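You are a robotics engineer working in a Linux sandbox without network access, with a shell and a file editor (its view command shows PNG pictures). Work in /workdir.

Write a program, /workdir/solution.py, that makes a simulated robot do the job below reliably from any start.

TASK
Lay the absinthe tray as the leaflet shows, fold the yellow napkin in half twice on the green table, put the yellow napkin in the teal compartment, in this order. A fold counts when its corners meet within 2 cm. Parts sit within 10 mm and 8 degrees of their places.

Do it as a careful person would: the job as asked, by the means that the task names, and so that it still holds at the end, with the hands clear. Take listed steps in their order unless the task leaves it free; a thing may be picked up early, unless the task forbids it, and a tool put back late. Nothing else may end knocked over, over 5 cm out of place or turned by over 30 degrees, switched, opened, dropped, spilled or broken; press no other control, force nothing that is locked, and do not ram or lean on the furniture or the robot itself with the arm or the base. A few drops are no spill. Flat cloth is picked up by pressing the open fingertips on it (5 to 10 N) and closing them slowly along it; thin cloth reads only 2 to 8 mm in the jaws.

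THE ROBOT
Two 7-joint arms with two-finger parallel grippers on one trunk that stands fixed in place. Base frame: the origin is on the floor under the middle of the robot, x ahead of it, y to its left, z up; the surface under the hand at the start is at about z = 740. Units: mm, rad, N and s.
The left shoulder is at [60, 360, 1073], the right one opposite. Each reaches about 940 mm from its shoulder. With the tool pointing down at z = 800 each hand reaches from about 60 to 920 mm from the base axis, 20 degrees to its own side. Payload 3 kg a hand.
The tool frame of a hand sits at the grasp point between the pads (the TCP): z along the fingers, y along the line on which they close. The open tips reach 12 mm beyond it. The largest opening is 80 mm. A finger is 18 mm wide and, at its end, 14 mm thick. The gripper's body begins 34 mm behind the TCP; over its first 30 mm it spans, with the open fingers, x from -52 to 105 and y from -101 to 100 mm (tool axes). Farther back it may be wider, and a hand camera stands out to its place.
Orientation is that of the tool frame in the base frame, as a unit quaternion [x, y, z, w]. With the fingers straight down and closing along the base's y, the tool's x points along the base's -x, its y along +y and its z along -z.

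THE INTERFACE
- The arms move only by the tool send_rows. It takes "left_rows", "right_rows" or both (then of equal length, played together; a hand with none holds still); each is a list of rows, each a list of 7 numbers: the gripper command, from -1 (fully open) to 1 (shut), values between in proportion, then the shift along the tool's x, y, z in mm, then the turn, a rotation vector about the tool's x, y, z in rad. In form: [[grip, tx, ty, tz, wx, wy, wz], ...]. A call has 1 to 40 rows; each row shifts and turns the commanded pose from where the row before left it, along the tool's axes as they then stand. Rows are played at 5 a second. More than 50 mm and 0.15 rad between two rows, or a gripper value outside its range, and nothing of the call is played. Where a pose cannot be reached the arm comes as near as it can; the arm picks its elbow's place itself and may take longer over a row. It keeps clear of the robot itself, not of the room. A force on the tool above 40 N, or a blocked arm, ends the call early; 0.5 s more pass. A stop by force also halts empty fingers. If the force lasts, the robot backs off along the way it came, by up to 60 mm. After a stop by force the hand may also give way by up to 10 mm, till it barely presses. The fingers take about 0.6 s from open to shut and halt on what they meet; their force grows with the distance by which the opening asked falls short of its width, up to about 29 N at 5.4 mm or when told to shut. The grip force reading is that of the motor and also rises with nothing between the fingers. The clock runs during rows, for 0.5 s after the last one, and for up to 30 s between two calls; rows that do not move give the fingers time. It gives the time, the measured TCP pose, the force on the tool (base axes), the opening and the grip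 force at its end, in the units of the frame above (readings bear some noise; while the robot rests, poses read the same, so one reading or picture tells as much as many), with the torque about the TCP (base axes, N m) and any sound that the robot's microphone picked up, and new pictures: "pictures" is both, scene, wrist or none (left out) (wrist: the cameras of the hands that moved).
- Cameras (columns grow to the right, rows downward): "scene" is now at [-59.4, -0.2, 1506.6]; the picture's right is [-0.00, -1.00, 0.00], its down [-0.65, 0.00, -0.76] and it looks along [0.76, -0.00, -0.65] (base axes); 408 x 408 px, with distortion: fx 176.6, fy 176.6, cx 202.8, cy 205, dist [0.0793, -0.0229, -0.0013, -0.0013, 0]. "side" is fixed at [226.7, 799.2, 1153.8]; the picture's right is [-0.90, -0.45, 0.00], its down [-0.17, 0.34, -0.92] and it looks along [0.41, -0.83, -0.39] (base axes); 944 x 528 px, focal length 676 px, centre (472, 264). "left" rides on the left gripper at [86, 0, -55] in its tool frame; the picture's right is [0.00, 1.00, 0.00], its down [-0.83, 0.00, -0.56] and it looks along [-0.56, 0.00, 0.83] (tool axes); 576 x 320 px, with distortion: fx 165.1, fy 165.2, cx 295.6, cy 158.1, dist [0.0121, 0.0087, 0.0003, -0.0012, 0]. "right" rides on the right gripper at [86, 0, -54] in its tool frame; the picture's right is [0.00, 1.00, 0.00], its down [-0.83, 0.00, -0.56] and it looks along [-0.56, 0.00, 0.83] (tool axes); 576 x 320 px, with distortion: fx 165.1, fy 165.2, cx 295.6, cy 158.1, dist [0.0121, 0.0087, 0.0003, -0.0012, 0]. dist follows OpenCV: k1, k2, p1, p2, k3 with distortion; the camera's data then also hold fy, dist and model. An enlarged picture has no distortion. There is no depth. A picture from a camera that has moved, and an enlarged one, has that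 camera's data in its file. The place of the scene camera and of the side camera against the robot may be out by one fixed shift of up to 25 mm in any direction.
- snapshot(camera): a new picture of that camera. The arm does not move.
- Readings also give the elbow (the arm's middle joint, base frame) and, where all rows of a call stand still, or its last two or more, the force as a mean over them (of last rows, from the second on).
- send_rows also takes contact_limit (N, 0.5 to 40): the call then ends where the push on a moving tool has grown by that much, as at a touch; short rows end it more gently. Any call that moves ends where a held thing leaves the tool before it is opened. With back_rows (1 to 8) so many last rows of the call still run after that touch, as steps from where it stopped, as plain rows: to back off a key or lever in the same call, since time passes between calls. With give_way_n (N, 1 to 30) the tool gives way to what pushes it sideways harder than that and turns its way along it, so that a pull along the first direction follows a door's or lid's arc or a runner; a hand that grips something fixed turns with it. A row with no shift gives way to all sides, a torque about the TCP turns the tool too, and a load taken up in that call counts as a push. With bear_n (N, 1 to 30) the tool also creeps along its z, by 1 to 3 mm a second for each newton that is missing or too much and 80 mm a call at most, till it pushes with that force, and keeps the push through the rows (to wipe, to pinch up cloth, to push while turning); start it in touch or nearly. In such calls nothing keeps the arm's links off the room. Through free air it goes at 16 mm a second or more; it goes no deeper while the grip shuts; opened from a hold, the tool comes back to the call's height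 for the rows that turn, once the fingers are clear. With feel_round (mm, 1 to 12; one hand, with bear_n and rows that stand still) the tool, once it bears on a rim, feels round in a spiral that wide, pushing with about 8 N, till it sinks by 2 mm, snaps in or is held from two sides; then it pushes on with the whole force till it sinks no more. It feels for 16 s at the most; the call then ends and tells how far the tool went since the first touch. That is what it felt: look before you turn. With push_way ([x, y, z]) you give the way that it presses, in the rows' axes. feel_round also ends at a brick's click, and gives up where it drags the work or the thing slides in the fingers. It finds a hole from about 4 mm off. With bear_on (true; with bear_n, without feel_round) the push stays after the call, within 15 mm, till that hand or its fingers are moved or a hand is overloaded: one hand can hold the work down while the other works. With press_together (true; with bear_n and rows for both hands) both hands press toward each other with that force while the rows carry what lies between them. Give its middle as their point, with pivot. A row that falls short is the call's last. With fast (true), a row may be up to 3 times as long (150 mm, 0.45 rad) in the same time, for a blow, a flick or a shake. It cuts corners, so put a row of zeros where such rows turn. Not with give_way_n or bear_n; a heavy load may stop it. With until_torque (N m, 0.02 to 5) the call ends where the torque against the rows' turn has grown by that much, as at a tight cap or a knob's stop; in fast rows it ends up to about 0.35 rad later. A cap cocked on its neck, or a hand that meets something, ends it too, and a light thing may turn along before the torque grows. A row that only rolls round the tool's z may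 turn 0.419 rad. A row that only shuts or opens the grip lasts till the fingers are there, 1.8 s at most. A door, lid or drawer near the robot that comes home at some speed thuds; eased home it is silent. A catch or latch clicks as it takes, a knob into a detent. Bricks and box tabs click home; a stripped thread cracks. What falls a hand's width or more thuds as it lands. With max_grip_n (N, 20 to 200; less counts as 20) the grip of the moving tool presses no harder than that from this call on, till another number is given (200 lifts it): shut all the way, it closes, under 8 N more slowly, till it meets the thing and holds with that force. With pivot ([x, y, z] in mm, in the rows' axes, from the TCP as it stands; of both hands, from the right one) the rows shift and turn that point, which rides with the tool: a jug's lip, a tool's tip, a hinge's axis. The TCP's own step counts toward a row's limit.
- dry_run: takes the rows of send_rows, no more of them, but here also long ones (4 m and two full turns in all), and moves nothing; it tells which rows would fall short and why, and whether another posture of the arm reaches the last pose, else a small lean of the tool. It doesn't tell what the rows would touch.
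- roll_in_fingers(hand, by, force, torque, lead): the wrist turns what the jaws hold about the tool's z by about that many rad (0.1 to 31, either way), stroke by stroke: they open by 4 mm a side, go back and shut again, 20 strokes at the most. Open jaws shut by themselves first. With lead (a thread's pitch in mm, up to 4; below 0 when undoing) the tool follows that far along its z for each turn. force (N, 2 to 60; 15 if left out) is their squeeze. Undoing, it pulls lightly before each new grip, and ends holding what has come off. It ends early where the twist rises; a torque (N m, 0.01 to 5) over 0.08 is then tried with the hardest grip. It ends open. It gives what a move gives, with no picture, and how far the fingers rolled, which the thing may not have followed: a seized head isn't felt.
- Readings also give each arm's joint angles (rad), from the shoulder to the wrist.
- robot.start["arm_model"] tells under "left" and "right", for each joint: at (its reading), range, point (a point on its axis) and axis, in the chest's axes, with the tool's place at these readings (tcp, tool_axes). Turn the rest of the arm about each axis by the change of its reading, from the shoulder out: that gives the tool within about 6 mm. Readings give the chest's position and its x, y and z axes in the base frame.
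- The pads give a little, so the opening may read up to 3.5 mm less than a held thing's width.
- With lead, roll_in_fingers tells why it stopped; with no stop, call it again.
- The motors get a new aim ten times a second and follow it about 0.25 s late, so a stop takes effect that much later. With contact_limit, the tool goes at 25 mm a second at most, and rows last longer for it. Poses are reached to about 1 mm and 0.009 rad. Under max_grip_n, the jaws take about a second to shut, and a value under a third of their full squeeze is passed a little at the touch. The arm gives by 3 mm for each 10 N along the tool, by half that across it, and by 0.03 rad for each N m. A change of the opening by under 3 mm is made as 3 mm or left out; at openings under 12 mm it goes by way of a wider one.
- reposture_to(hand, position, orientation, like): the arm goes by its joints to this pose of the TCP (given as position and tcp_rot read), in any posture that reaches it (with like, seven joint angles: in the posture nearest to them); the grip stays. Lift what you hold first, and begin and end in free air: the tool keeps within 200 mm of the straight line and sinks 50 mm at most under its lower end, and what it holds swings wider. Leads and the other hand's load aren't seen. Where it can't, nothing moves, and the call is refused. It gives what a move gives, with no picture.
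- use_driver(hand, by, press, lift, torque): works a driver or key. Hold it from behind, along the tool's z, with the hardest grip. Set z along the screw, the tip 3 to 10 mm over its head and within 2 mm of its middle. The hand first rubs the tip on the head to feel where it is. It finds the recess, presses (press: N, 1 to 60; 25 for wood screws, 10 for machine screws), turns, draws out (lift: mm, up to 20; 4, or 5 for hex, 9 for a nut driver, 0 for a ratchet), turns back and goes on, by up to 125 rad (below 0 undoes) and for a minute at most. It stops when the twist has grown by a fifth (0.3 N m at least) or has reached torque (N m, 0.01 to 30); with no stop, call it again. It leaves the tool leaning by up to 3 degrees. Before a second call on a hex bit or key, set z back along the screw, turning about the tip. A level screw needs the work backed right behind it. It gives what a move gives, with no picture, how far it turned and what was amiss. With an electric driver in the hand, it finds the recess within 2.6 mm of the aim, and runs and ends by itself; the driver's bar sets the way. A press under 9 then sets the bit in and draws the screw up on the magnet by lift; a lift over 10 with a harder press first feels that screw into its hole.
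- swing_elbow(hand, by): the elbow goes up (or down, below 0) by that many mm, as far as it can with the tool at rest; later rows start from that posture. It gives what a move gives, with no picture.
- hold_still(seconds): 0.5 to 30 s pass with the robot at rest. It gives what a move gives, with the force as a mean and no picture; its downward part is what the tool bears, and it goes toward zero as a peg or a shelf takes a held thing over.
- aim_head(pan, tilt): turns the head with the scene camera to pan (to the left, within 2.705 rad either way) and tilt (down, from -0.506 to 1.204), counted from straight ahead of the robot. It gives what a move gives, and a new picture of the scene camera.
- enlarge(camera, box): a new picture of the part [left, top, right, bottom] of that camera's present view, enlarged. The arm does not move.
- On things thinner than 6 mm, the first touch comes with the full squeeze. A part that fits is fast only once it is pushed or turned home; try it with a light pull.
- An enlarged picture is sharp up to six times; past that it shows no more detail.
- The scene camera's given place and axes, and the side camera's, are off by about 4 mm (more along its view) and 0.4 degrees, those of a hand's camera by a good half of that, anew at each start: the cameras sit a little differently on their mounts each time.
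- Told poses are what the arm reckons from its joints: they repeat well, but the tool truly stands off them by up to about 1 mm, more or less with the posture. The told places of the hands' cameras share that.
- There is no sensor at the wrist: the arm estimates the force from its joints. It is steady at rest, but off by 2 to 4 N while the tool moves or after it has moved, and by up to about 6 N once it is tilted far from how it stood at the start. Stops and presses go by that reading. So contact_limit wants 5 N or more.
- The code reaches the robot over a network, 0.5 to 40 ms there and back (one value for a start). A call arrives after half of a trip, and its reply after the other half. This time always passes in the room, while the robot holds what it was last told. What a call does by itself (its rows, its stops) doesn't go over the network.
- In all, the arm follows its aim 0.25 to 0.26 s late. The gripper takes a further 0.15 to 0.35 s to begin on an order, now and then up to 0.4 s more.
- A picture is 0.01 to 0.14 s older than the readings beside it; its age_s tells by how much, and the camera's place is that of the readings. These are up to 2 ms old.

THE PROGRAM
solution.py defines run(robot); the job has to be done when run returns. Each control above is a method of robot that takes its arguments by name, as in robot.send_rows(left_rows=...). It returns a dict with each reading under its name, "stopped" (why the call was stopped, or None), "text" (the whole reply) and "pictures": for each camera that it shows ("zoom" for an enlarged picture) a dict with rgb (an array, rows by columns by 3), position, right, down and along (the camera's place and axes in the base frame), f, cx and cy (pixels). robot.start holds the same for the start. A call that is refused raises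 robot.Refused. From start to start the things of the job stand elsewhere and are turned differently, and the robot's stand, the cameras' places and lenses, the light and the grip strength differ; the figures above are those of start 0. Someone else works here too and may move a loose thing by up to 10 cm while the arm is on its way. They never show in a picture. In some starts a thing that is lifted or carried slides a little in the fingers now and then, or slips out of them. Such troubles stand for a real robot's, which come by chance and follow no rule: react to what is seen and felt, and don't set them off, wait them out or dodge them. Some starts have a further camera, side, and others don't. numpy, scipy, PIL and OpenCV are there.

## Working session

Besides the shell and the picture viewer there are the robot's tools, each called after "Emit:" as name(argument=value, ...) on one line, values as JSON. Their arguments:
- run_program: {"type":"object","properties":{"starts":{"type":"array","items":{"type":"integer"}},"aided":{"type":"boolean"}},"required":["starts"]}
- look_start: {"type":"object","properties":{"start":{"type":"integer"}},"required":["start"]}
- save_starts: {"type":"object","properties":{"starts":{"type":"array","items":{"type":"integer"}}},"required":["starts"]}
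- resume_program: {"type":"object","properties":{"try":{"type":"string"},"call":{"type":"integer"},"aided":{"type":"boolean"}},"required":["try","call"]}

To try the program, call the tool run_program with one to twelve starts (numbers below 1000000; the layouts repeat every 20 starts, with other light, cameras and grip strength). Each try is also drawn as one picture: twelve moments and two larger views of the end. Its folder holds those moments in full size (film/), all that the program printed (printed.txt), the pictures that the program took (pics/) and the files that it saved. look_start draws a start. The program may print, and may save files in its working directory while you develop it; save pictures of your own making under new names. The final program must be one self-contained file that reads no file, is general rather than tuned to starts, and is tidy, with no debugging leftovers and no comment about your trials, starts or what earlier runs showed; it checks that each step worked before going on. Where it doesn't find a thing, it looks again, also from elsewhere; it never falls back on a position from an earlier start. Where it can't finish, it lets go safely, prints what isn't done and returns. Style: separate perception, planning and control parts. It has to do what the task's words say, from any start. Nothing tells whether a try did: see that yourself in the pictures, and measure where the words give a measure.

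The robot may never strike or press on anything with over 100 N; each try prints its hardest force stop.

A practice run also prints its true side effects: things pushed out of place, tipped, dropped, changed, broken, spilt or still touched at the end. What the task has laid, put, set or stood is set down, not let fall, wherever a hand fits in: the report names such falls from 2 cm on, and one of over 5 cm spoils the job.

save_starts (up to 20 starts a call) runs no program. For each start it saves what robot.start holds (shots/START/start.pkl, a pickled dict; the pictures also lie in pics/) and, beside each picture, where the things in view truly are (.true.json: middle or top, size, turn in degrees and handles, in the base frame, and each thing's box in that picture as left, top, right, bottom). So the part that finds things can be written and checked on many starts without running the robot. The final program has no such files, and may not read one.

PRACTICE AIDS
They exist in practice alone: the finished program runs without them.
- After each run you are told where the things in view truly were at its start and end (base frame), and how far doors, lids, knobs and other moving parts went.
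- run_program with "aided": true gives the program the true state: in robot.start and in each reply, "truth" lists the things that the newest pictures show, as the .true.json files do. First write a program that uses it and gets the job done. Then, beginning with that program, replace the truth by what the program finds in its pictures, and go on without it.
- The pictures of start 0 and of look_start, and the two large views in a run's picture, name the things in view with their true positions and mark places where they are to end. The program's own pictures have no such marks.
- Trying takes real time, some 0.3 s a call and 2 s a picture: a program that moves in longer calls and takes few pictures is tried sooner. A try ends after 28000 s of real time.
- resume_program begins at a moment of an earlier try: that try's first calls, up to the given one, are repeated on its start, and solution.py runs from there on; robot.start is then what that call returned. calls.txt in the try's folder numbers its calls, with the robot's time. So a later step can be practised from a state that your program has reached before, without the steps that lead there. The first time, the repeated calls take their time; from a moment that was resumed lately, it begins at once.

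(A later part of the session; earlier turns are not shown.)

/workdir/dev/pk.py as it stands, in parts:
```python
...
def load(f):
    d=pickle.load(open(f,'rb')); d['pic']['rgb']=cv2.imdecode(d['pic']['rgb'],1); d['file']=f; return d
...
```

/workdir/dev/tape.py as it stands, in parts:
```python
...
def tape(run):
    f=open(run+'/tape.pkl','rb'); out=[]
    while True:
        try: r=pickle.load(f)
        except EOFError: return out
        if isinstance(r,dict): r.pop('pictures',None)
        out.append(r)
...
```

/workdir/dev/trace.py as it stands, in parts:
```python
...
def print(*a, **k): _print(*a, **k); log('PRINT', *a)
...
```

```bash
cd /workdir; cat dev/trace.py; cat dev/pk.py; ls runs | tail -30; diff old/src_tent/6_cloth.py src/6_cloth.py | head -150
```

```text
# ---- dev tracing
import pickle, os, time, traceback
KEYS = dict(carafe='carafe', saucer='saucer', glass='glass', spoon='slotted spoon', cube='cube', rest='rest', tray='tray', leaflet='leaflet', table='table', napkin='napkin')
def log(*a):
    open('log.txt', 'a').write(' '.join(np.array2string(x, precision=1, suppress_small=True, separator=',').replace(' ', '').replace('\n', '') if isinstance(x, np.ndarray) else '%.2f' % x if isinstance(x, float) else str(x) for x in a) + ' #%d\n' % getattr(DEV, 'calls', 0))
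def true_frames(truth):
    out = {}
    for t in truth or []:
        for k, e in KEYS.items():
            if not t['name'].endswith(e): continue
            if k == 'napkin': out[k] = np.array(t['own_corners']); out['napkin_c'] = np.array(t['centre']); continue
            if k == 'table': out[k] = np.array([t['top'][0] - 350, t['top'][1], 740, 0.]); continue
            yaw = t['yaw'] * DEG + dict(spoon=math.pi, rest=math.pi / 2, leaflet=math.pi / 2).get(k, 0)
            f = np.array([*t['centre'][:2], t['foot_top_z'][0], wrap(yaw)])
            if k == 'leaflet': f = placed(f, (-96.5, 0, 0, 0))
            out[k] = f
    return out
class DEV: truth = {}; n = 0; w = None; tag = ''; raw = []
def variant(tag):
    for i in range(999):
        try: os.mkdir('/tmp/var_%s_%d' % (tag, i)); return i
        except FileExistsError: pass
def hook(cls, name, before=None, after=None):
    f = getattr(cls, name)
    def g(self, *a, **k):
        if before: before(self, *a, **k)
        t = time.process_time(); r = f(self, *a, **k); DEV.cpu = time.process_time() - t
        if after: after(self, r, *a, **k)
        return r
    setattr(cls, name, g)
def _shoot(self, box):
    r = self.robot.enlarge(camera=self.name, box=list(map(float, box))); z = dict(r['pictures']['zoom']); DEV.raw = r.get('truth') or []; DEV.truth.update(true_frames(DEV.raw))
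    os.makedirs('v', exist_ok=True); z['rgb'] = cv2.imencode('.png', z['rgb'])[1]; hand = self.name in HANDS
    pickle.dump(dict(pic=z, hand=self.name, tag=DEV.tag, truth=dict(DEV.truth), seen=list(true_frames(DEV.raw)), raw=DEV.raw, pose=self.stance()[0] if hand else None, opening=self.stance()[1] if hand else None, scene={k: v.copy() for k, v in DEV.w.scene.items()}), open('v/%03d_%s.pkl' % (DEV.n, DEV.tag), 'wb')); DEV.n += 1
    return r['pictures']['zoom']
Camera.shoot = _shoot
def err(name, f):
    if name not in DEV.truth: return f
    d = f - DEV.truth[name]; d[3] = wrap(d[3], 2 * math.pi / SYMMETRY.get(name, 2 if name == 'rest' else 1)) / DEG * (SYMMETRY.get(name) != 24)
    return d * [1, name != 'table', 1, 1]
def nap(tag, *more):
    if 'napkin' not in DEV.truth: return log('NAP', tag, *more)
    C = DEV.truth['napkin']; L = seen_from([*C.mean(0), bearing(DEV.truth['napkin_c'] - C.mean(0)) + 45 * DEG], C)
    log('NAP', tag, 'S %.1f' % max(np.linalg.norm(a - b) for a in C for b in C), L[[0, 3, 2, 1], :2].round().astype(int), *more)
_locate = locate
def locate(name, *a):
    DEV.m = _locate(name, *a); return DEV.m
def settag(t): return lambda s, *a, **k: setattr(DEV, 'tag', t + ('_' + a[1] if t in ('find', 'hover') else ''))
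for n_, t_ in dict(glance='survey', look_at='find', has_moved='hover', flat_napkin='flat', napkin_sides='side', strip='strip', loose_tips='tips', folded_napkin='folded', overhang='over', napkin_in_tray='end').items(): hook(Eyes, n_, settag(t_))
hook(Worker, '__init__', after=lambda s, r, *a: setattr(DEV, 'w', s))
hook(Eyes, 'confirm', after=lambda s, r, name, views, frame, reach, *a, **k: log('  see' if r else '  MISS', name, len(views), reach, 'fit', DEV.m.fit, 'err', err(name, DEV.m.frame), 'moved %.0f' % distance(frame, DEV.m.frame)))
hook(Eyes, 'recognise', after=lambda s, r, name, views: log('  rec' if r else '  NOTFOUND', name, 'fit', DEV.m.fit, 'err', err(name, s.scene.get(name, DEV.m.frame)), 'cpu', DEV.cpu))
hook(Eyes, 'has_moved', after=lambda s, r, hand, name: log('  HASMOVED' if r else '  stays', name, 'best', DEV.m.fit, err(name, DEV.m.frame), 'open', DEV.w.arms.opening(hand)))
hook(Eyes, 'napkin_sides', after=lambda s, r: log('NAP sides err', (r - DEV.truth.get('napkin', 0))[:, :2]))
hook(Eyes, 'strip', after=lambda s, r, *a: log('NAP strip', r[0][3] / DEG, 'w %.1f hang %.1f' % (r[1], s.scene['table'][0] - r[0][0]), seen_from(r[0], DEV.truth['napkin'])[[0, 3, 2, 1], :2].round().astype(int) if 'napkin' in DEV.truth else ''))
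hook(Eyes, 'loose_tips', after=lambda s, r, p: nap('tips', 'seen %.1f' % np.linalg.norm(r - r[:, None], axis=-1).max(), 'n', len(r), 'x-F %.0f' % (r[0, 0] - s.scene['table'][0])))
hook(Eyes, 'folded_napkin', after=lambda s, r, *a: nap('folded'))
hook(Eyes, 'overhang', after=lambda s, r, *a: nap('over', 'hang %.0f' % (s.scene['table'][0] - r[0]), 'Ferr', err('table', s.scene['table'])[0]))
hook(Eyes, 'napkin_in_tray', after=lambda s, r, *a: nap('end', r, 'centre', (seen_from(DEV.truth['tray'], DEV.truth['napkin_c']) - COMPARTMENT) if 'napkin' in DEV.truth else '', 't', DEV.w.arms.reading['time_s']))
hook(NapkinFolder, 'check_pinches', before=lambda s, *a: log('NAP pinch', s.arms.opening('left'), s.arms.opening('right')))
hook(NapkinFolder, 'clamp', after=lambda s, r, *a: log('NAP clamp', r, *[s.arms.opening(h) for h in a[0]], 'lean %.0f' % (s.arms.pose('right')[5] / DEG), 'F', np.array(s.arms.reading['right_contact_force'])))
hook(Planner, 'next_transfer', after=lambda s, m, name, n: log('PLAN', name, m.hand, 'cost %.1f' % m.cost, 'spot', m.spot, 'yaw %.0f pitch %.0f rel roll %.0f spin %.0f' % (wrap(m.grasp[3] + s.scene[name][3]) / DEG, m.grasp[4] / DEG, m.release[5] / DEG, m.spin / DEG), 'cpu %.1f' % DEV.cpu))
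def _played(self, r, paths, **kw):
    for h, p in paths.items():
        e = self.pose(h)[:3] - p[-1][:3]
        if (r or np.linalg.norm(e) > 4) and 'bear_n' not in kw: log('  STOP', h, str(r)[:70], e, self.pose(h), self.angles(h), [t[:150] for t in self.reading['text'].split('\n') if 'short' in t])
hook(Arms, 'play', after=_played)
hook(Arms, 'reposture', after=lambda s, r, hand, pose, like: r or log('  REFUSED reposture', hand, pose))
def _inspected(s, r, move):
    n = move.name; T = DEV.truth
    e = seen_from(T['tray'], T[n]) - [*PLACES[n], 0] if n in T else np.zeros(4); e[3] = wrap(e[3], 2 * math.pi / SYMMETRY[n]) / DEG * (SYMMETRY[n] < 24)
    log('LAID' if r else 'OFF', n, 'misfit', float(s.planner.misfit(n)), 'true', e, 't', s.arms.reading['time_s'])
hook(TrayLayer, 'inspect', after=_inspected)
hook(ClothPlanner, 'lane', after=lambda s, r, *a: log('LANE F', s.scene['table'][0], r[:2], 'cpu %.1f' % DEV.cpu))
_print = print
def print(*a, **k): _print(*a, **k); log('PRINT', *a)
hook(Arms, 'press', before=lambda s, hand, force, touch: log('NAP press', hand, force))
hook(Eyes, 'strip_end', before=settag('B'), after=lambda s, r, e: log('NAP B', seen_from(e, r)[:2], '%.1f' % ((r[3] - e[3]) / DEG), 'w %.1f' % distance(*s.seen_corners.values()), seen_from(r, DEV.truth['napkin'])[[0, 3, 2, 1]].round().astype(int) if 'napkin' in DEV.truth else ''))
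hook(TrayLayer, 'measure_tray', before=lambda s: setattr(DEV, 'tag', 'rings'))
def hang(tag, s):
    DEV.tag = 'hang'; s.eyes.head.look(s.arms.pose('right')[:3] - UP * 80, 300); p = s.arms.pose('right')
    if 'napkin_c' in DEV.truth: log('NAP', tag, 'centre in hand', seen_from(p[:4], DEV.truth['napkin_c']), 'corners', seen_from(p[:4], DEV.truth['napkin'].mean(0)), 'lean', p[4:] / DEG)
def _wait(s, r, hands, rows, **k):
    if DEV.calls and list(hands) == ['right'] and s.opening('right') < 12 and 'cube' in DEV.w.laid + DEV.skip: hang('hanging', DEV.w); hang('hanging', DEV.w)
DEV.skip = []
hook(Arms, 'wait', after=_wait)
def _clamped(s, r, *a):
    if r and 'napkin' in DEV.truth: log('NAP diagonal %.1f' % (bearing(DEV.truth['napkin_c'] - DEV.truth['napkin'].mean(0)) / DEG), 'off %.1f' % (DEV.truth['napkin'].mean(0)[1] - s.arms.pose('right')[1]))
hook(NapkinFolder, 'take_corners', after=_clamped)
def _laid(s, r, *a):
    if 'napkin' not in DEV.truth: return
    f = placed(DEV.truth['tray'], (*COMPARTMENT, 0)); c = seen_from(f, DEV.truth['napkin'].mean(0)); f[3] += round((bearing(c) - 45 * DEG) / (90 * DEG)) * 90 * DEG + 45 * DEG
    log('NAP lies centre', seen_from(f, DEV.truth['napkin_c']), 'corners', seen_from(f, DEV.truth['napkin'].mean(0)), 'way %.0f' % (wrap(f[3]) / DEG))
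hook(Eyes, 'napkin_in_tray', after=_laid)
REPLAY = None
class Tape:
    """Records replies; with REPLAY = (folder, n) the first n calls are answered from that folder's tape."""
    def __init__(s, robot):
        s.robot, s.Refused, s.out, s.n = robot, robot.Refused, open('tape.pkl', 'wb'), 0
        s.src = REPLAY and open(REPLAY[0] + '/tape.pkl', 'rb'); s.start = s.keep(s.read() if REPLAY else robot.start)
    def read(s):
        r = pickle.load(s.src)
        if isinstance(r, dict):
            for p in r.get('pictures', {}).values(): p['rgb'] = cv2.imdecode(p['rgb'], 1)
        return r
    def keep(s, r):
        c = r if isinstance(r, str) else {**r, 'pictures': {k: {**p, 'rgb': cv2.imencode('.png', p['rgb'])[1]} for k, p in (r.get('pictures') or {}).items()}}
        pickle.dump(c, s.out); s.out.flush(); return r
    def __getattr__(s, name):
        def call(**kw):
            s.n += 1; DEV.calls = s.n
            if REPLAY and s.n <= REPLAY[1]: r = s.read()
            else:
                try: r = getattr(s.robot, name)(**kw)
                except s.Refused as e: r = str(e)
            if isinstance(s.keep(r), str): raise s.Refused(r)
            return r
        return call
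DEV.calls = 0
_run = run
def run(robot):
    try:
        if 'setup' in globals(): setup()
        _run(robot if os.path.isdir('/tmp/fake') and os.getcwd().startswith('/tmp/fake') else Tape(robot))
    except Exception: log(traceback.format_exc()); print('EXC')
import pickle,glob,cv2,numpy as np
def load(f):
    d=pickle.load(open(f,'rb')); d['pic']['rgb']=cv2.imdecode(d['pic']['rgb'],1); d['file']=f; return d
def sheet(ims,cols=3,w=None,out='/tmp/m.png',labels=None):
    ims=[np.ascontiguousarray(i if i.ndim==3 else np.dstack([i]*3)).astype('u1') for i in ims]
    if w: ims=[cv2.resize(i,(w,int(i.shape[0]*w/i.shape[1])),interpolation=cv2.INTER_AREA if w<i.shape[1] else cv2.INTER_CUBIC) for i in ims]
    H=max(i.shape[0] for i in ims); W=max(i.shape[1] for i in ims); rows=-(-len(ims)//cols); S=np.zeros((H*rows,W*cols,3),'u1')
    for k,i in enumerate(ims):
        if labels: i=i.copy(); cv2.putText(i,str(labels[k]),(3,13),0,.42,(255,0,255),1)
        S[k//cols*H:k//cols*H+i.shape[0],k%cols*W:k%cols*W+i.shape[1]]=i
    cv2.imwrite(out,S[...,::-1])
if __name__=='__main__':
    import sys
    fs=[f for p in sys.argv[3:] for f in sorted(glob.glob(p))]
    sheet([load(f)['pic']['rgb'] for f in fs],int(sys.argv[1]),int(sys.argv[2]),labels=[f.split('start')[-1].replace('/v/',' ')[:-4] for f in fs])
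069_start485
069_start488
069_start499
069_start501
069_start504
069_start505
069_start508
069_start519
069_start521
069_start524
069_start525
069_start528
070_start530
070_start532
071_start540
071_start541
071_start543
071_start544
071_start545
071_start548
071_start559
071_start561
071_start564
071_start565
071_start568
071_start579
072_start581
072_start584
073_start585
073_start599
80,81c80,81
<     def pinch_up(self, hand, pose, opening, forces):
<         """Pinches the strip, pressing harder each time, till the jaws hold both of its layers."""
---
>     def clamp(self, tips, thinnest):
>         """Takes what overhangs the table's edge, each hand at its tip; False if it is missed."""
83,90c83,86
<         for force in forces:
<             arms.play({hand: [np.append(shifted(pose, UP * 19), opening)]}, step=11, rest=2)
<             arms.press(hand, force, TABLE + 15.4)
<             arms.jaws([hand], 0, jaw_step=4, rest=3)
<             for _ in range(3):
<                 if arms.opening(hand) > 6:  # a weak grip sticks on the table until it is eased
<                     arms.nudge({hand: UP}, rest=3)
<             if arms.opening(hand) > FOUR_LAYERS or force == forces[-1]:
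---
>         for lean in np.array(LEANS) * DEG:
>             clamps = {hand: self.planner.edge_clamp(hand, tip, lean) for hand, tip in tips.items()}
>             if all(arms.can_follow(hand, shifted(approach + closing, (-5, 0, 0)))
>                    for hand, (approach, closing) in clamps.items()):
92,108c88,98
<             arms.jaws([hand], opening, jaw_step=6)
< 
<     def pinch_crease(self, strip):
<         """Pinches up a ridge at the open edges, then takes that ridge at the first crease too."""
<         arms, pinches = self.arms, self.planner.crease_pinches(strip)
<         across = heading(strip[3])
<         self.worker.travel('left', shifted(pinches['left'], UP * 150 - 60 * across), 60)
<         self.worker.travel('right', shifted(pinches['right'], UP * 150 + 40 * across), 46)
<         for heights in ((60, 82), (24, 41)):
<             arms.move({hand: [shifted(pinches[hand], UP * z)] for hand, z in zip(HANDS, heights)},
<                       step=30)
<         self.pinch_up('left', pinches['left'], 60, (7, 9, 11))
<         arms.nudge({'left': UP * 28.5}, step=10, rest=2)
<         self.pinch_up('right', pinches['right'], 46, (3, 5, 7))
<         arms.nudge({'right': UP * 1.5})
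<         height = arms.pose('right')[2] + 25 - strip[2]
<         arms.play({hand: [shifted(pose, UP * height)] for hand, pose in pinches.items()}, step=10)
---
>         else:
>             raise Trouble('the napkin cannot be reached at the edge of the table')
>         approach, closing = ({hand: clamp[part] for hand, clamp in clamps.items()} for part in (0, 1))
>         arms.move(approach, step=25)
>         arms.play(closing, step=4, jaw_step=6)
>         arms.play({hand: path[-1:] for hand, path in closing.items()}, step=4, jaw_step=6, rest=4)
>         if all(arms.opening(hand) > thinnest for hand in tips):
>             return True
>         arms.play({hand: closing[hand][::-1] + approach[hand][::-1] for hand in tips},
>                   step=10, jaw_step=10)
>         return False
111,115c101,108
<         arms = self.arms
<         self.look_at_napkin('left', self.planner.FIRST_WAY, 260)
<         strip = self.eyes.strip('left', self.planner.FIRST_WAY)
<         self.pinch_crease(strip)
<         if not self.check_pinches({'left': 1.0, 'right': 1.0}):
---
>         arms, planner = self.arms, self.planner
>         self.look_at_napkin('left', 0, 330)
>         strip, width = self.eyes.strip('left')
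>         tips = {hand: placed(strip, (0, side * (width / 2 - TUNE['inset']), 0)) for hand, side in SIDE.items()}
>         for hand, side in SIDE.items():
>             self.worker.travel(hand, pose_at((strip[0] + 60, tips[hand][1] + 25 * side, TABLE + 170),
>                                              -side * math.pi / 2), 80)
>         if not self.clamp(tips, 1.0):
117,138c110,124
<         way, across = strip[3] + math.pi / 2, heading(strip[3])
<         frame, holds = self.holds(way)
<         hanging = placed(frame, (-20, 0, TABLE + 190.5 - frame[2], 0))
<         self.carry([hanging], holds, step=15, rest=2)
<         arms.nudge({'left': -12 * across, 'right': 12 * across}, step=1, contact_limit=5)
<         frame, holds = self.holds(way)
<         end = self.planner.second_lane(holds, self.postures())
<         for attempt, swerve in enumerate(SWERVES):
<             laying = placed(end, self.planner.swerving(swerve))
<             if attempt:
<                 lifting = placed(end, [(-105, -15, 100, 0), (-155, -swerve, 185, 0)])
<                 self.carry([*lifting, laying[0]], holds, step=25, rest=3)
<                 for hand in HANDS:
<                     arms.unwind(hand, stride=0.15)
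<             else:
<                 self.carry(laying[:1], holds, step=20, turn=0.07, rest=3)
<             self.carry(laying[1:], holds, step=15)
<             loose = self.eyes.loose_tips(placed(end, (-130, 65, -14)))
<             if np.linalg.norm(loose - loose[:, None], axis=-1).max() < 13 + attempt / 2:
<                 break
<         self.let_go()
<         self.eyes.napkin = placed(end, lattice((-135, 15), (-85, 65), (-12,)))
---
>         arms.move({hand: planner.peeling(arms.pose(hand), 300) for hand in HANDS}, step=15, rest=2, slack=15)
>         frame, holds = self.holds(0)
>         end = planner.second_lane(holds, self.postures())
>         laying = placed(end, planner.SECOND_LAYING)
>         self.carry(laying[:1], holds, step=20, turn=0.07, rest=3)
>         self.carry(laying[1:], holds, step=20)
>         end = self.eyes.strip_end(end)
>         self.carry(placed(end, planner.TURNING_OVER), holds, step=15)
>         end = self.eyes.strip_end(end)
>         flap = self.scene['table'][0] - strip[0] - 6 + TUNE['short']
>         self.carry(placed(end, [(flap + 8, 0, 30, 0), (flap, 0, TUNE['low'], 0)]), holds, step=10)
>         arms.jaws(HANDS, 70, jaw_step=15, rest=2)
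>         arms.nudge({hand: UP * 60 for hand in HANDS}, step=15)
>         arms.nudge({hand: UP * 120 for hand in HANDS})
>         self.eyes.napkin = placed(end, lattice((0, 150), (-75, 75), (-10,)))
168c154
<     def clamp(self, loose):
---
>     def take_corners(self, loose):
170d155
<         arms = self.arms
175,189c160
<         if tip[0] > self.scene['table'][0] - 25:
<             return False
<         for lean in np.array(LEANS) * DEG:
<             approach, closing = self.planner.edge_clamp(tip, lean)
<             if arms.can_follow('right', shifted(approach + closing, (-5, 0, 0))):
<                 break
<         else:
<             raise Trouble('the napkin cannot be reached at the edge of the table')
<         arms.move({'right': approach}, step=25)
<         arms.play({'right': closing}, step=4, jaw_step=6)
<         arms.play({'right': closing[-1:]}, step=4, jaw_step=6, rest=4)
<         if arms.opening('right') > 2.5:
<             return True
<         arms.play({'right': closing[::-1] + approach[::-1]}, step=10, jaw_step=10)
<         return False
---
>         return tip[0] < self.scene['table'][0] - 25 and self.clamp({'right': tip}, 2.5)
196c167
<         if not self.clamp(self.push_to_edge(loose, closed)):
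---
>         if not self.take_corners(self.push_to_edge(loose, closed)):
198c169
<         arms.move({'right': self.planner.peeling(arms.pose('right'))}, step=15, rest=2, slack=15)
---
>         arms.move({'right': self.planner.peeling(arms.pose('right'), 250)}, step=15, rest=2, slack=15)
```

```bash
cd /workdir; cat runs/073_start585/log.txt | cut -c1-260 | head -60; ls runs/073*/v; python3 dev/pk.py 3 500 'runs/073_start585/v/01[2-9]_film.pkl'
```

```text
VARIANT 32 #0
  rec table fit 0.90 err [-5.2,0.,0.,0.] cpu 1.11 #12
  rec leaflet fit 0.80 err [1.6,-1.4,0.,0.5] cpu 1.20 #12
  rec tray fit 0.87 err [-1.2,-1.8,0.,-0.1] cpu 2.89 #12
  rec rest fit 0.83 err [0.4,-1.1,0.,0.] cpu 1.24 #12
  rec saucer fit 0.94 err [1.6,-0.2,0.,0.] cpu 0.54 #12
  rec carafe fit 0.62 err [0.3,-0.5,0.,0.] cpu 0.53 #12
  rec spoon fit 0.73 err [1.2,-0.8,0.,-0.6] cpu 1.94 #12
  rec cube fit 0.56 err [0.1,-0.6,0.,0.4] cpu 0.94 #12
  rec glass fit 0.37 err [0.9,0.1,0.,-0.] cpu 0.98 #12
NAP sides err [[1.3,-2.9],[2.4,1.3],[-1.2,1.3],[-0.6,-3.6]] #19
LANE F 414.76 [539.8,-60.] cpu 0.1 #19
  STOP left None [-0.7,0.,-4.1] [635.6,133.6,779.5,-1.5,0.,0.] [0.2,0.7,0.1,1.9,-0.1,0.6,-1.1] [] #24
NAP pinch 2.30 2.30 #24
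NAP strip 0.53 w 147.0 hang 31.3 [[309,80],[301,72],[3,72],[6,76]] #37
NAP clamp True 2.30 2.30 lean 32 F [1.,0.2,9.6] #48
  STOP left None [1.7,-1.6,-4.2] [555.8,46.4,1054.9,-1.6,-0.,0.] [-0.7,0.5,1.4,1.9,-0.6,1.2,-0.6] [] #49
  STOP right None [2.8,1.7,-4.7] [556.4,-61.2,1054.2,1.6,-0.,-0.] [0.3,0.1,0.2,2.,-0.,1.1,-1.] [] #49
LANE F 414.76 [504.8,-40.] cpu 0.3 #50
  STOP left None [44.9,29.2,0.1] [490.2,5.8,1053.4,-1.1,0.,0.] [-0.7,0.5,1.5,2.,-0.5,1.1,-0.1] ['left hand out of reach, approached as far as the arm can: row 8 (row 8: the arm would meet the other arm; short by 8.0 mm and 0.052 rad)'] #51
  STOP right None [12.2,10.5,0.8] [534.,-88.5,1053.4,2.1,-0.,-0.] [0.3,0.,0.2,2.1,-0.,1.,-1.6] ['left hand out of reach, approached as far as the arm can: row 8 (row 8: the arm would meet the other arm; short by 8.0 mm and 0.052 rad)'] #51
PRINT Looking again: the left hand fell short #52
  STOP left stopped in row 40 (right hand): the force on the tool changed by as mu [0.3,0.4,104.4] [490.5,6.2,866.4,-1.1,0.,0.] [-0.4,0.7,1.1,2.1,-0.8,0.8,0.1] [] #53
  STOP right stopped in row 40 (right hand): the force on the tool changed by as mu [1.2,1.,104.7] [535.2,-87.5,866.7,2.1,0.,-0.] [0.3,0.3,0.2,2.2,-0.1,0.6,-1.5] [] #53
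  STOP left None [-1.,0.,-36.5] [489.4,6.2,903.5,-1.1,0.,0.] [-0.4,0.6,1.1,2.1,-0.7,0.9,0.1] ['left hand out of reach, approached as far as the arm can: row 3 (row 3: the arm would meet the other arm; short by 14.0 mm and 0.0 rad)'] #57
  REFUSED reposture left [489.9,5.4,905.5,-1.1,0.,0.] #60
  STOP left None [-1.7,0.6,-3.7] [378.3,540.6,1046.3,0.,0.,0.] [-0.9,-0.6,0.3,2.7,0.2,1.,-0.7] [] #61
  see table 8 12 fit 0.92 err [-7.1,-0.,0.,0.] moved 8 #79
  rec table fit 0.92 err [-7.1,-0.,0.,0.] cpu 1.01 #79
  see leaflet 8 12 fit 0.86 err [2.1,-1.2,0.,0.5] moved 1 #79
  rec leaflet fit 0.86 err [1.6,-1.4,0.,0.5] cpu 0.35 #79
  see tray 8 12 fit 0.85 err [-0.7,-1.3,0.,-0.1] moved 1 #79
  rec tray fit 0.85 err [-1.2,-1.8,0.,-0.1] cpu 0.30 #79
  see rest 8 12 fit 0.84 err [-0.4,-2.,0.,-0.1] moved 1 #79
  rec rest fit 0.84 err [0.4,-1.1,0.,0.] cpu 0.07 #79
  see saucer 8 12 fit 0.93 err [1.,-0.5,0.,0.] moved 1 #79
  rec saucer fit 0.93 err [1.6,-0.2,0.,0.] cpu 0.04 #79
  see carafe 8 12 fit 0.57 err [0.,-1.2,0.,0.] moved 1 #79
  rec carafe fit 0.57 err [0.3,-0.5,0.,0.] cpu 0.03 #79
  see spoon 8 12 fit 0.71 err [0.5,-1.3,0.,-0.8] moved 1 #79
  rec spoon fit 0.71 err [1.2,-0.8,0.,-0.6] cpu 0.08 #79
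  see cube 8 12 fit 0.60 err [-0.6,-1.3,0.,0.9] moved 1 #79
  rec cube fit 0.60 err [0.1,-0.6,0.,0.4] cpu 0.04 #79
  see glass 8 12 fit 0.38 err [0.8,-0.2,0.,-0.] moved 0 #79
  rec glass fit 0.38 err [0.9,0.1,0.,-0.] cpu 0.05 #79
Traceback (most recent call last):
  File "solution.py", line 1827, in run
    _run(robot if os.path.isdir('/tmp/fake') and os.getcwd().startswith('/tmp/fake') else Tape(robot))
    ~~~~^^^^^^^^^^^^^^^^^^^^^^^^^^^^^^^^^^^^^^^^^^^^^^^^^^^^^^^^^^^^^^^^^^^^^^^^^^^^^^^^^^^^^^^^^^^^^^
  File "solution.py", line 1698, in run
    worker.persist(*steps[0][1:])
    ~~~~~~~~~~~~~~^^^^^^^^^^^^^^^
  File "solution.py", line 1344, in persist
    if step():
       ~~~~^^
  File "solution.py", line 1608, in fold_second
    strip, width = self.eyes.strip('left')
                   ~~~~~~~~~~~~~~~^^^^^^^^
  File "solution.py", line 1730, in g
    t = time.process_time(); r = f(self, *a, **k); DEV.cpu = time.process_time() - t
runs/073_start585/v:
000_survey.pkl
001_survey.pkl
002_survey.pkl
003_survey.pkl
004_survey.pkl
005_survey.pkl
006_survey.pkl
007_survey.pkl
008_flat.pkl
009_side.pkl
010_side.pkl
011_strip.pkl
012_film.pkl
013_film.pkl
014_film.pkl
015_film.pkl
016_film.pkl
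017_film.pkl
018_film.pkl
019_film.pkl
020_survey.pkl
021_survey.pkl
022_survey.pkl
023_survey.pkl
024_film.pkl
025_survey.pkl
026_survey.pkl
027_film.pkl
028_survey.pkl
029_survey.pkl
030_strip.pkl

runs/073_start599/v:
000_survey.pkl
001_survey.pkl
002_survey.pkl
003_survey.pkl
004_survey.pkl
005_survey.pkl
006_survey.pkl
007_survey.pkl
008_flat.pkl
009_side.pkl
010_side.pkl
011_strip.pkl
012_film.pkl
013_film.pkl
014_film.pkl
015_film.pkl
016_film.pkl
017_film.pkl
018_film.pkl
019_film.pkl
020_survey.pkl
021_survey.pkl
022_survey.pkl
023_survey.pkl
024_film.pkl
025_survey.pkl
026_survey.pkl
027_film.pkl
028_survey.pkl
029_survey.pkl
030_strip.pkl
```

View /tmp/m.png

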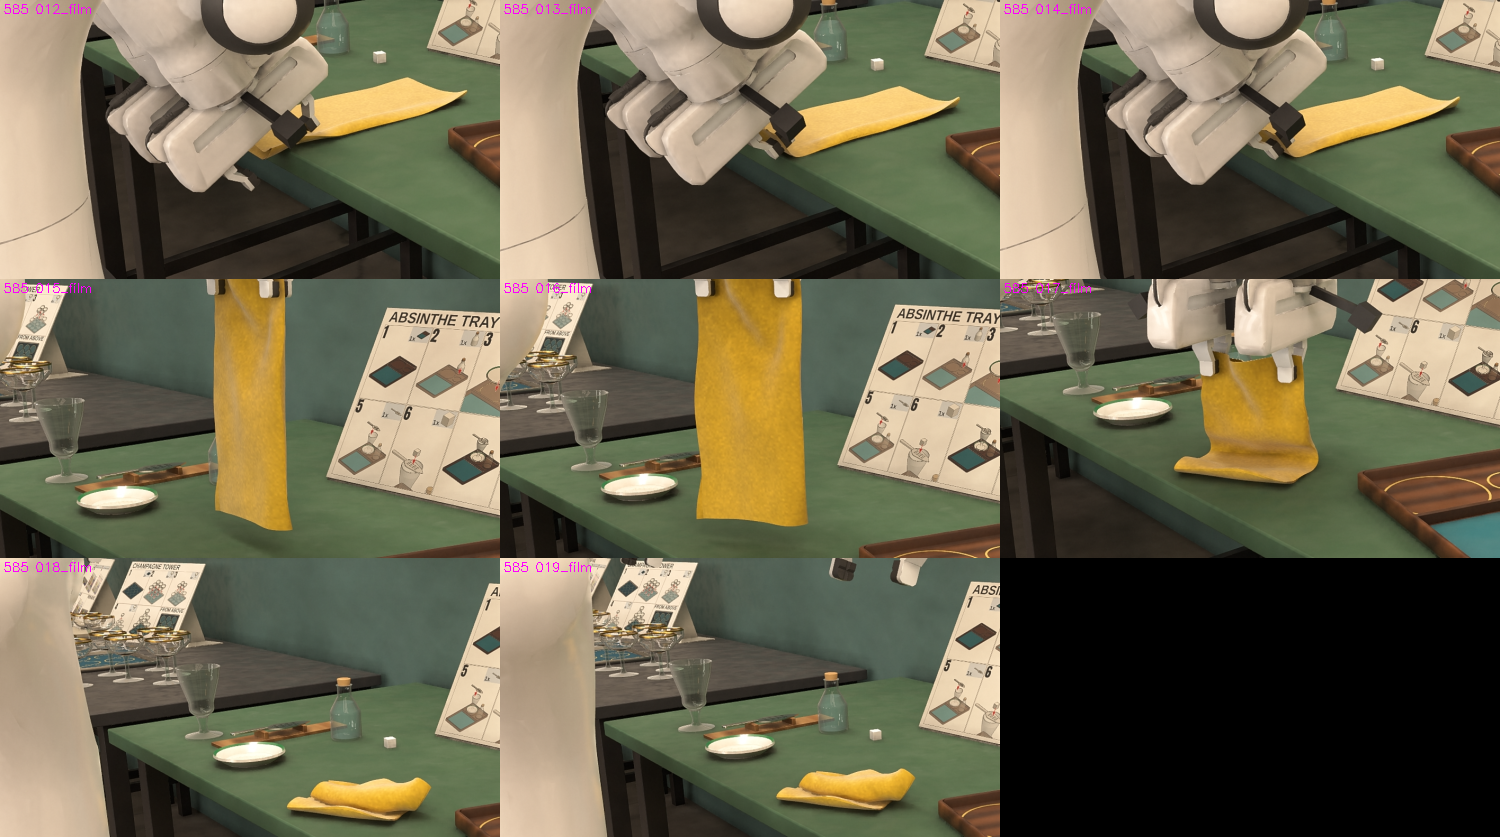

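```bash
cd /workdir; sed -n 30,62p runs/073_start585/calls.txt | cut -c1-150; sed -n 30,62p runs/073_start599/calls.txt | cut -c1-100 | tail -16; grep -E "NAP|STOP|LANE" runs/073_start599/log.txt | cut -c1-260 | head -20; grep -l REPLAY dev/*.py | head; ls dev
```

```text
30 63.5 s send_rows
31 68.3 s send_rows
32 69.5 s reposture_to
33 70.7 s reposture_to
34 71.9 s reposture_to
35 79.0 s send_rows
36 80.3 s reposture_to
37 80.3 s enlarge
38 84.5 s send_rows
39 89.6 s send_rows
40 90.9 s reposture_to
41 90.9 s dry_run
42 90.9 s dry_run
43 93.5 s send_rows
44 93.5 s enlarge
45 99.5 s send_rows
46 99.5 s enlarge
47 101.1 s send_rows
48 101.1 s enlarge
49 108.1 s send_rows
50 108.2 s enlarge
51 110.6 s send_rows
52 110.7 s enlarge
53 119.2 s send_rows
54 119.2 s enlarge
55 121.4 s send_rows
56 123.3 s send_rows
57 124.4 s send_rows
58 125.7 s send_rows
59 126.9 s reposture_to
60 132.0 s send_rows
61 133.3 s reposture_to
62 138.0 s send_rows
47 102.4 s enlarge
48 104.7 s send_rows
49 104.7 s enlarge
50 113.3 s send_rows
51 117.7 s send_rows
52 117.7 s enlarge
53 120.1 s send_rows
54 122.0 s send_rows
55 123.2 s send_rows
56 125.3 s send_rows
57 126.5 s reposture_to
58 127.8 s reposture_to
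59 132.9 s send_rows
60 137.6 s send_rows
61 138.8 s send_rows
62 138.9 s enlarge
NAP sides err [[-0.,-1.7],[2.6,0.2],[-0.8,1.3],[-2.3,-1.5]] #19
LANE F 413.27 [538.3,-60.] cpu 0.1 #19
  STOP right None [-0.8,-0.7,-4.4] [616.6,-122.7,779.2,1.6,-0.,-0.] [0.4,0.6,0.,2.,-0.1,0.5,-1.2] [] #24
NAP pinch 2.20 2.20 #24
NAP strip 0.83 w 149.0 hang 30.9 [[310,78],[301,71],[4,72],[7,76]] #35
NAP clamp True 3.80 2.90 lean 22 F [-1.3,0.1,4.4] #45
LANE F 413.27 [503.3,-40.] cpu 0.3 #47
  STOP left None [50.9,31.8,1.1] [493.5,10.1,1053.7,-1.1,-0.,0.] [-0.7,0.4,1.5,2.,-0.5,1.1,-0.1] ['left hand out of reach, approached as far as the arm can: row 7 (row 7: the arm would meet the other arm; short by 4.0 mm and 0.017 rad)'] #48
  STOP right None [14.1,15.2,1.8] [535.7,-85.5,1055.2,2.,-0.,-0.] [0.3,0.,0.2,2.1,-0.,1.,-1.5] ['left hand out of reach, approached as far as the arm can: row 7 (row 7: the arm would meet the other arm; short by 4.0 mm and 0.017 rad)'] #48
  STOP left stopped in row 19 (right hand): the force on the tool changed by as mu [-1.7,0.,9.8] [491.8,10.1,771.8,-1.1,-0.,0.] [-0.2,0.8,0.8,2.1,-1.,0.7,0.2] [] #51
  STOP right stopped in row 19 (right hand): the force on the tool changed by as mu [-1.1,0.3,7.1] [534.6,-85.2,769.1,2.,0.,-0.] [0.4,0.6,0.1,2.2,-0.2,0.4,-1.4] [] #51
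  STOP left None [-0.9,0.,-122.5] [491.,10.1,817.5,-1.1,-0.,0.] [-0.2,0.7,0.9,2.1,-0.9,0.7,0.1] ['left hand out of reach, approached as far as the arm can: row 3 (row 3: the arm would meet the other arm; short by 7.0 mm and 0.0 rad)'] #55
dev/trace.py
dev/x1.py
aided_eyes.py
b.sh
b_aided.sh
c1.py
c2.py
c3.py
c4.py
e1.py
e10.py
e11.py
e12.py
e13.py
e14.py
e15.py
e16.py
e17.py
e18.py
e19.py
e2.py
e20.py
e21.py
e22.py
e23.py
e24.py
e25.py
e26.py
e27.py
e28.py
e29.py
e3.py
e30.py
e31.py
e32.py
e33.py
e34.py
e35.py
e36.py
e37.py
e38.py
e4.py
e5.py
e6.py
e7.py
e8.py
e9.py
f2.py
fake.py
fk.sh
geo.py
h1.py
hand.py
k1.py
lib.py
logs.py
mont.py
off.py
p1.py
pk.py
plan_test.py
prof.py
pv.py
run.sh
snap.py
stat.py
strip.py
t_cl.py
t_find.py
t_head.py
t_head2.py
t_held.py
t_sp.py
t_surv.py
t_surv2.py
tape.py
tr.py
trace.py
v1.py
wid.py
x1.py
y.py
y1.py
y2.py
y3.py
y4.py
ys.sh
z.py
z1.py
z2.py
zs.sh
```

```bash
cd /workdir; cat dev/x1.py | head -20; python3 - <<'E'
import pickle
for s in (585,599):
    f=open(f'runs/073_start{s}/tape.pkl','rb'); i=0
    while i<53:
        r=pickle.load(f)
        if i>=37 and isinstance(r,dict) and 'left_position' in r and not r.get('pictures'): print(s,i,r['left_position'],r['left_joint angles'],r['left_elbow'],'|',r['right_position'],r['right_joint angles'],r['right_elbow'])
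        i+=1
E
```

```text
REPLAY = ('/workdir/runs/066_start436', 151)
SECOND_BIAS[:] = -6, -6
def pinch_crease(self, strip):
    arms, pinches = self.arms, self.planner.crease_pinches(strip)
    across = heading(strip[3]); mid = placed(strip, (75, 0, 10)); P = placed(strip, (128, 0, 5))
    snap('a', mid, 220)
    self.worker.travel('left', shifted(pinches['left'], UP * 150 - 60 * across), 60)
    self.worker.travel('right', shifted(pinches['right'], UP * 150 + 40 * across), 46)
    for heights in ((60, 82), (24, 41)):
        arms.move({hand: [shifted(pinches[hand], UP * z)] for hand, z in zip(HANDS, heights)}, step=30)
    self.pinch_up('left', pinches['left'], 60, (7,))
    arms.nudge({'left': UP * 28.5}, step=10, rest=2)
    snap('b', mid, 200); snap('b', P, 110, ('right',))
    arms.play({'right': [np.append(shifted(pinches['right'], UP * 19), 46)]}, step=11, rest=2)
    arms.press('right', 3, TABLE + 15.4); log('z', arms.pose('right')[2]); snap('c', P, 110, ('right', 'side'))
    arms.jaws(['right'], 0, jaw_step=4, rest=3); log('open', arms.opening('right')); snap('d', P, 110, ('right', 'side'))
    arms.nudge({'right': UP * 1.5})
    height = arms.pose('right')[2] + 25 - strip[2]
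    arms.play({hand: [shifted(pose, UP * height)] for hand, pose in pinches.items()}, step=10)
    snap('e', P + UP * 20, 130, ('right', 'side'))
585 38 [443.3, 72.9, 908.7] [0.499, 0.063, 0.141, 2.471, -0.016, 0.6, -0.911] [144.1, 301.1, 1382.9] | [379.8, -540.5, 1051.2] [-0.466, -0.539, -0.044, 2.655, -0.031, 1.028, -0.489] [-23.9, -322.0, 1386.0]
585 39 [443.3, 72.7, 908.6] [0.499, 0.065, 0.141, 2.47, -0.016, 0.6, -0.909] [144.1, 301.1, 1382.9] | [443.1, -88.0, 909.9] [0.25, 0.044, 0.367, 2.494, -0.024, 0.607, -0.941] [140.1, -309.0, 1385.0]
585 40 [443.4, 72.9, 908.6] [0.499, 0.065, 0.141, 2.47, -0.016, 0.6, -0.909] [144.1, 301.1, 1382.9] | [443.2, -87.7, 909.9] [0.503, 0.04, 0.115, 2.494, -0.003, 0.607, -0.955] [138.0, -306.0, 1385.1]
585 43 [400.1, 48.8, 743.0] [0.771, 0.504, -0.031, 2.375, -1.981, 0.384, 1.105] [222.9, 205.0, 1309.9] | [401.7, -62.7, 742.8] [0.754, 0.494, -0.037, 2.395, -2.033, 0.384, 1.143] [224.0, -209.9, 1312.1]
585 45 [404.4, 48.0, 759.5] [0.763, 0.459, -0.028, 2.395, -1.953, 0.386, 1.066] [216.0, 214.0, 1320.0] | [404.6, -62.6, 759.8] [0.74, 0.443, -0.031, 2.419, -2.025, 0.382, 1.124] [217.1, -220.1, 1323.1]
585 47 [404.1, 48.0, 759.1] [0.759, 0.459, -0.028, 2.395, -1.957, 0.38, 1.073] [217.1, 214.0, 1319.9] | [403.6, -62.9, 758.9] [0.745, 0.445, -0.037, 2.419, -1.991, 0.377, 1.091] [217.0, -219.0, 1323.0]
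585 49 [555.8, 46.4, 1054.9] [-0.667, 0.541, 1.412, 1.911, -0.571, 1.203, -0.618] [247.2, 403.8, 1337.0] | [556.4, -61.2, 1054.2] [0.326, 0.117, 0.223, 1.967, -0.03, 1.07, -1.009] [164.9, -304.9, 1376.9]
585 51 [490.2, 5.8, 1053.4] [-0.714, 0.463, 1.536, 2.039, -0.508, 1.138, -0.068] [221.9, 392.0, 1354.8] | [534.0, -88.5, 1053.4] [0.293, 0.023, 0.229, 2.086, -0.007, 1.049, -1.562] [137.9, -316.9, 1387.0]
599 37 [442.3, 73.5, 909.6] [0.726, 0.059, -0.082, 2.473, 0.01, 0.604, -0.937] [140.2, 297.8, 1384.0] | [441.9, -89.3, 909.7] [0.522, 0.037, 0.094, 2.499, -0.009, 0.607, -0.948] [137.0, -305.9, 1386.1]
599 40 [403.7, 49.6, 744.6] [1.555, 0.792, -0.892, 2.372, -1.372, -0.293, 0.742] [128.0, 99.9, 1257.9] | [406.2, -64.4, 745.8] [0.84, 0.515, -0.213, 2.363, -1.792, 0.134, 0.878] [223.9, -204.0, 1307.9]
599 42 [405.1, 48.5, 759.8] [1.408, 0.632, -0.754, 2.382, -1.475, -0.138, 0.747] [153.9, 137.0, 1292.0] | [404.7, -63.4, 758.3] [0.869, 0.476, -0.241, 2.391, -1.73, 0.127, 0.813] [214.9, -207.9, 1316.9]
599 44 [404.5, 48.3, 757.6] [1.367, 0.613, -0.707, 2.391, -1.435, -0.106, 0.689] [159.8, 143.0, 1296.0] | [404.4, -64.3, 757.3] [0.866, 0.478, -0.239, 2.389, -1.756, 0.127, 0.833] [214.9, -207.9, 1316.9]
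599 46 [555.7, 47.8, 1055.2] [-0.649, 0.466, 1.363, 1.923, -0.497, 1.168, -0.674] [234.0, 391.0, 1347.9] | [555.7, -63.9, 1056.0] [0.335, 0.103, 0.208, 1.981, -0.021, 1.059, -1.023] [160.9, -307.1, 1379.0]
599 48 [493.5, 10.1, 1053.7] [-0.712, 0.417, 1.513, 2.035, -0.461, 1.129, -0.14] [214.0, 383.9, 1360.1] | [535.7, -85.5, 1055.2] [0.311, 0.023, 0.215, 2.082, -0.007, 1.04, -1.499] [137.9, -316.0, 1387.2]
599 50 [492.2, 9.5, 857.2] [-0.305, 0.653, 0.993, 2.143, -0.799, 0.784, 0.072] [297.9, 362.9, 1296.9] | [534.5, -85.9, 855.2] [0.326, 0.354, 0.19, 2.227, -0.117, 0.574, -1.429] [231.0, -286.1, 1340.9]
599 51 [491.8, 10.1, 771.8] [-0.164, 0.81, 0.803, 2.089, -0.972, 0.681, 0.173] [335.0, 345.1, 1249.0] | [534.6, -85.2, 769.1] [0.386, 0.559, 0.122, 2.187, -0.155, 0.41, -1.4] [275.9, -260.9, 1297.0]
```

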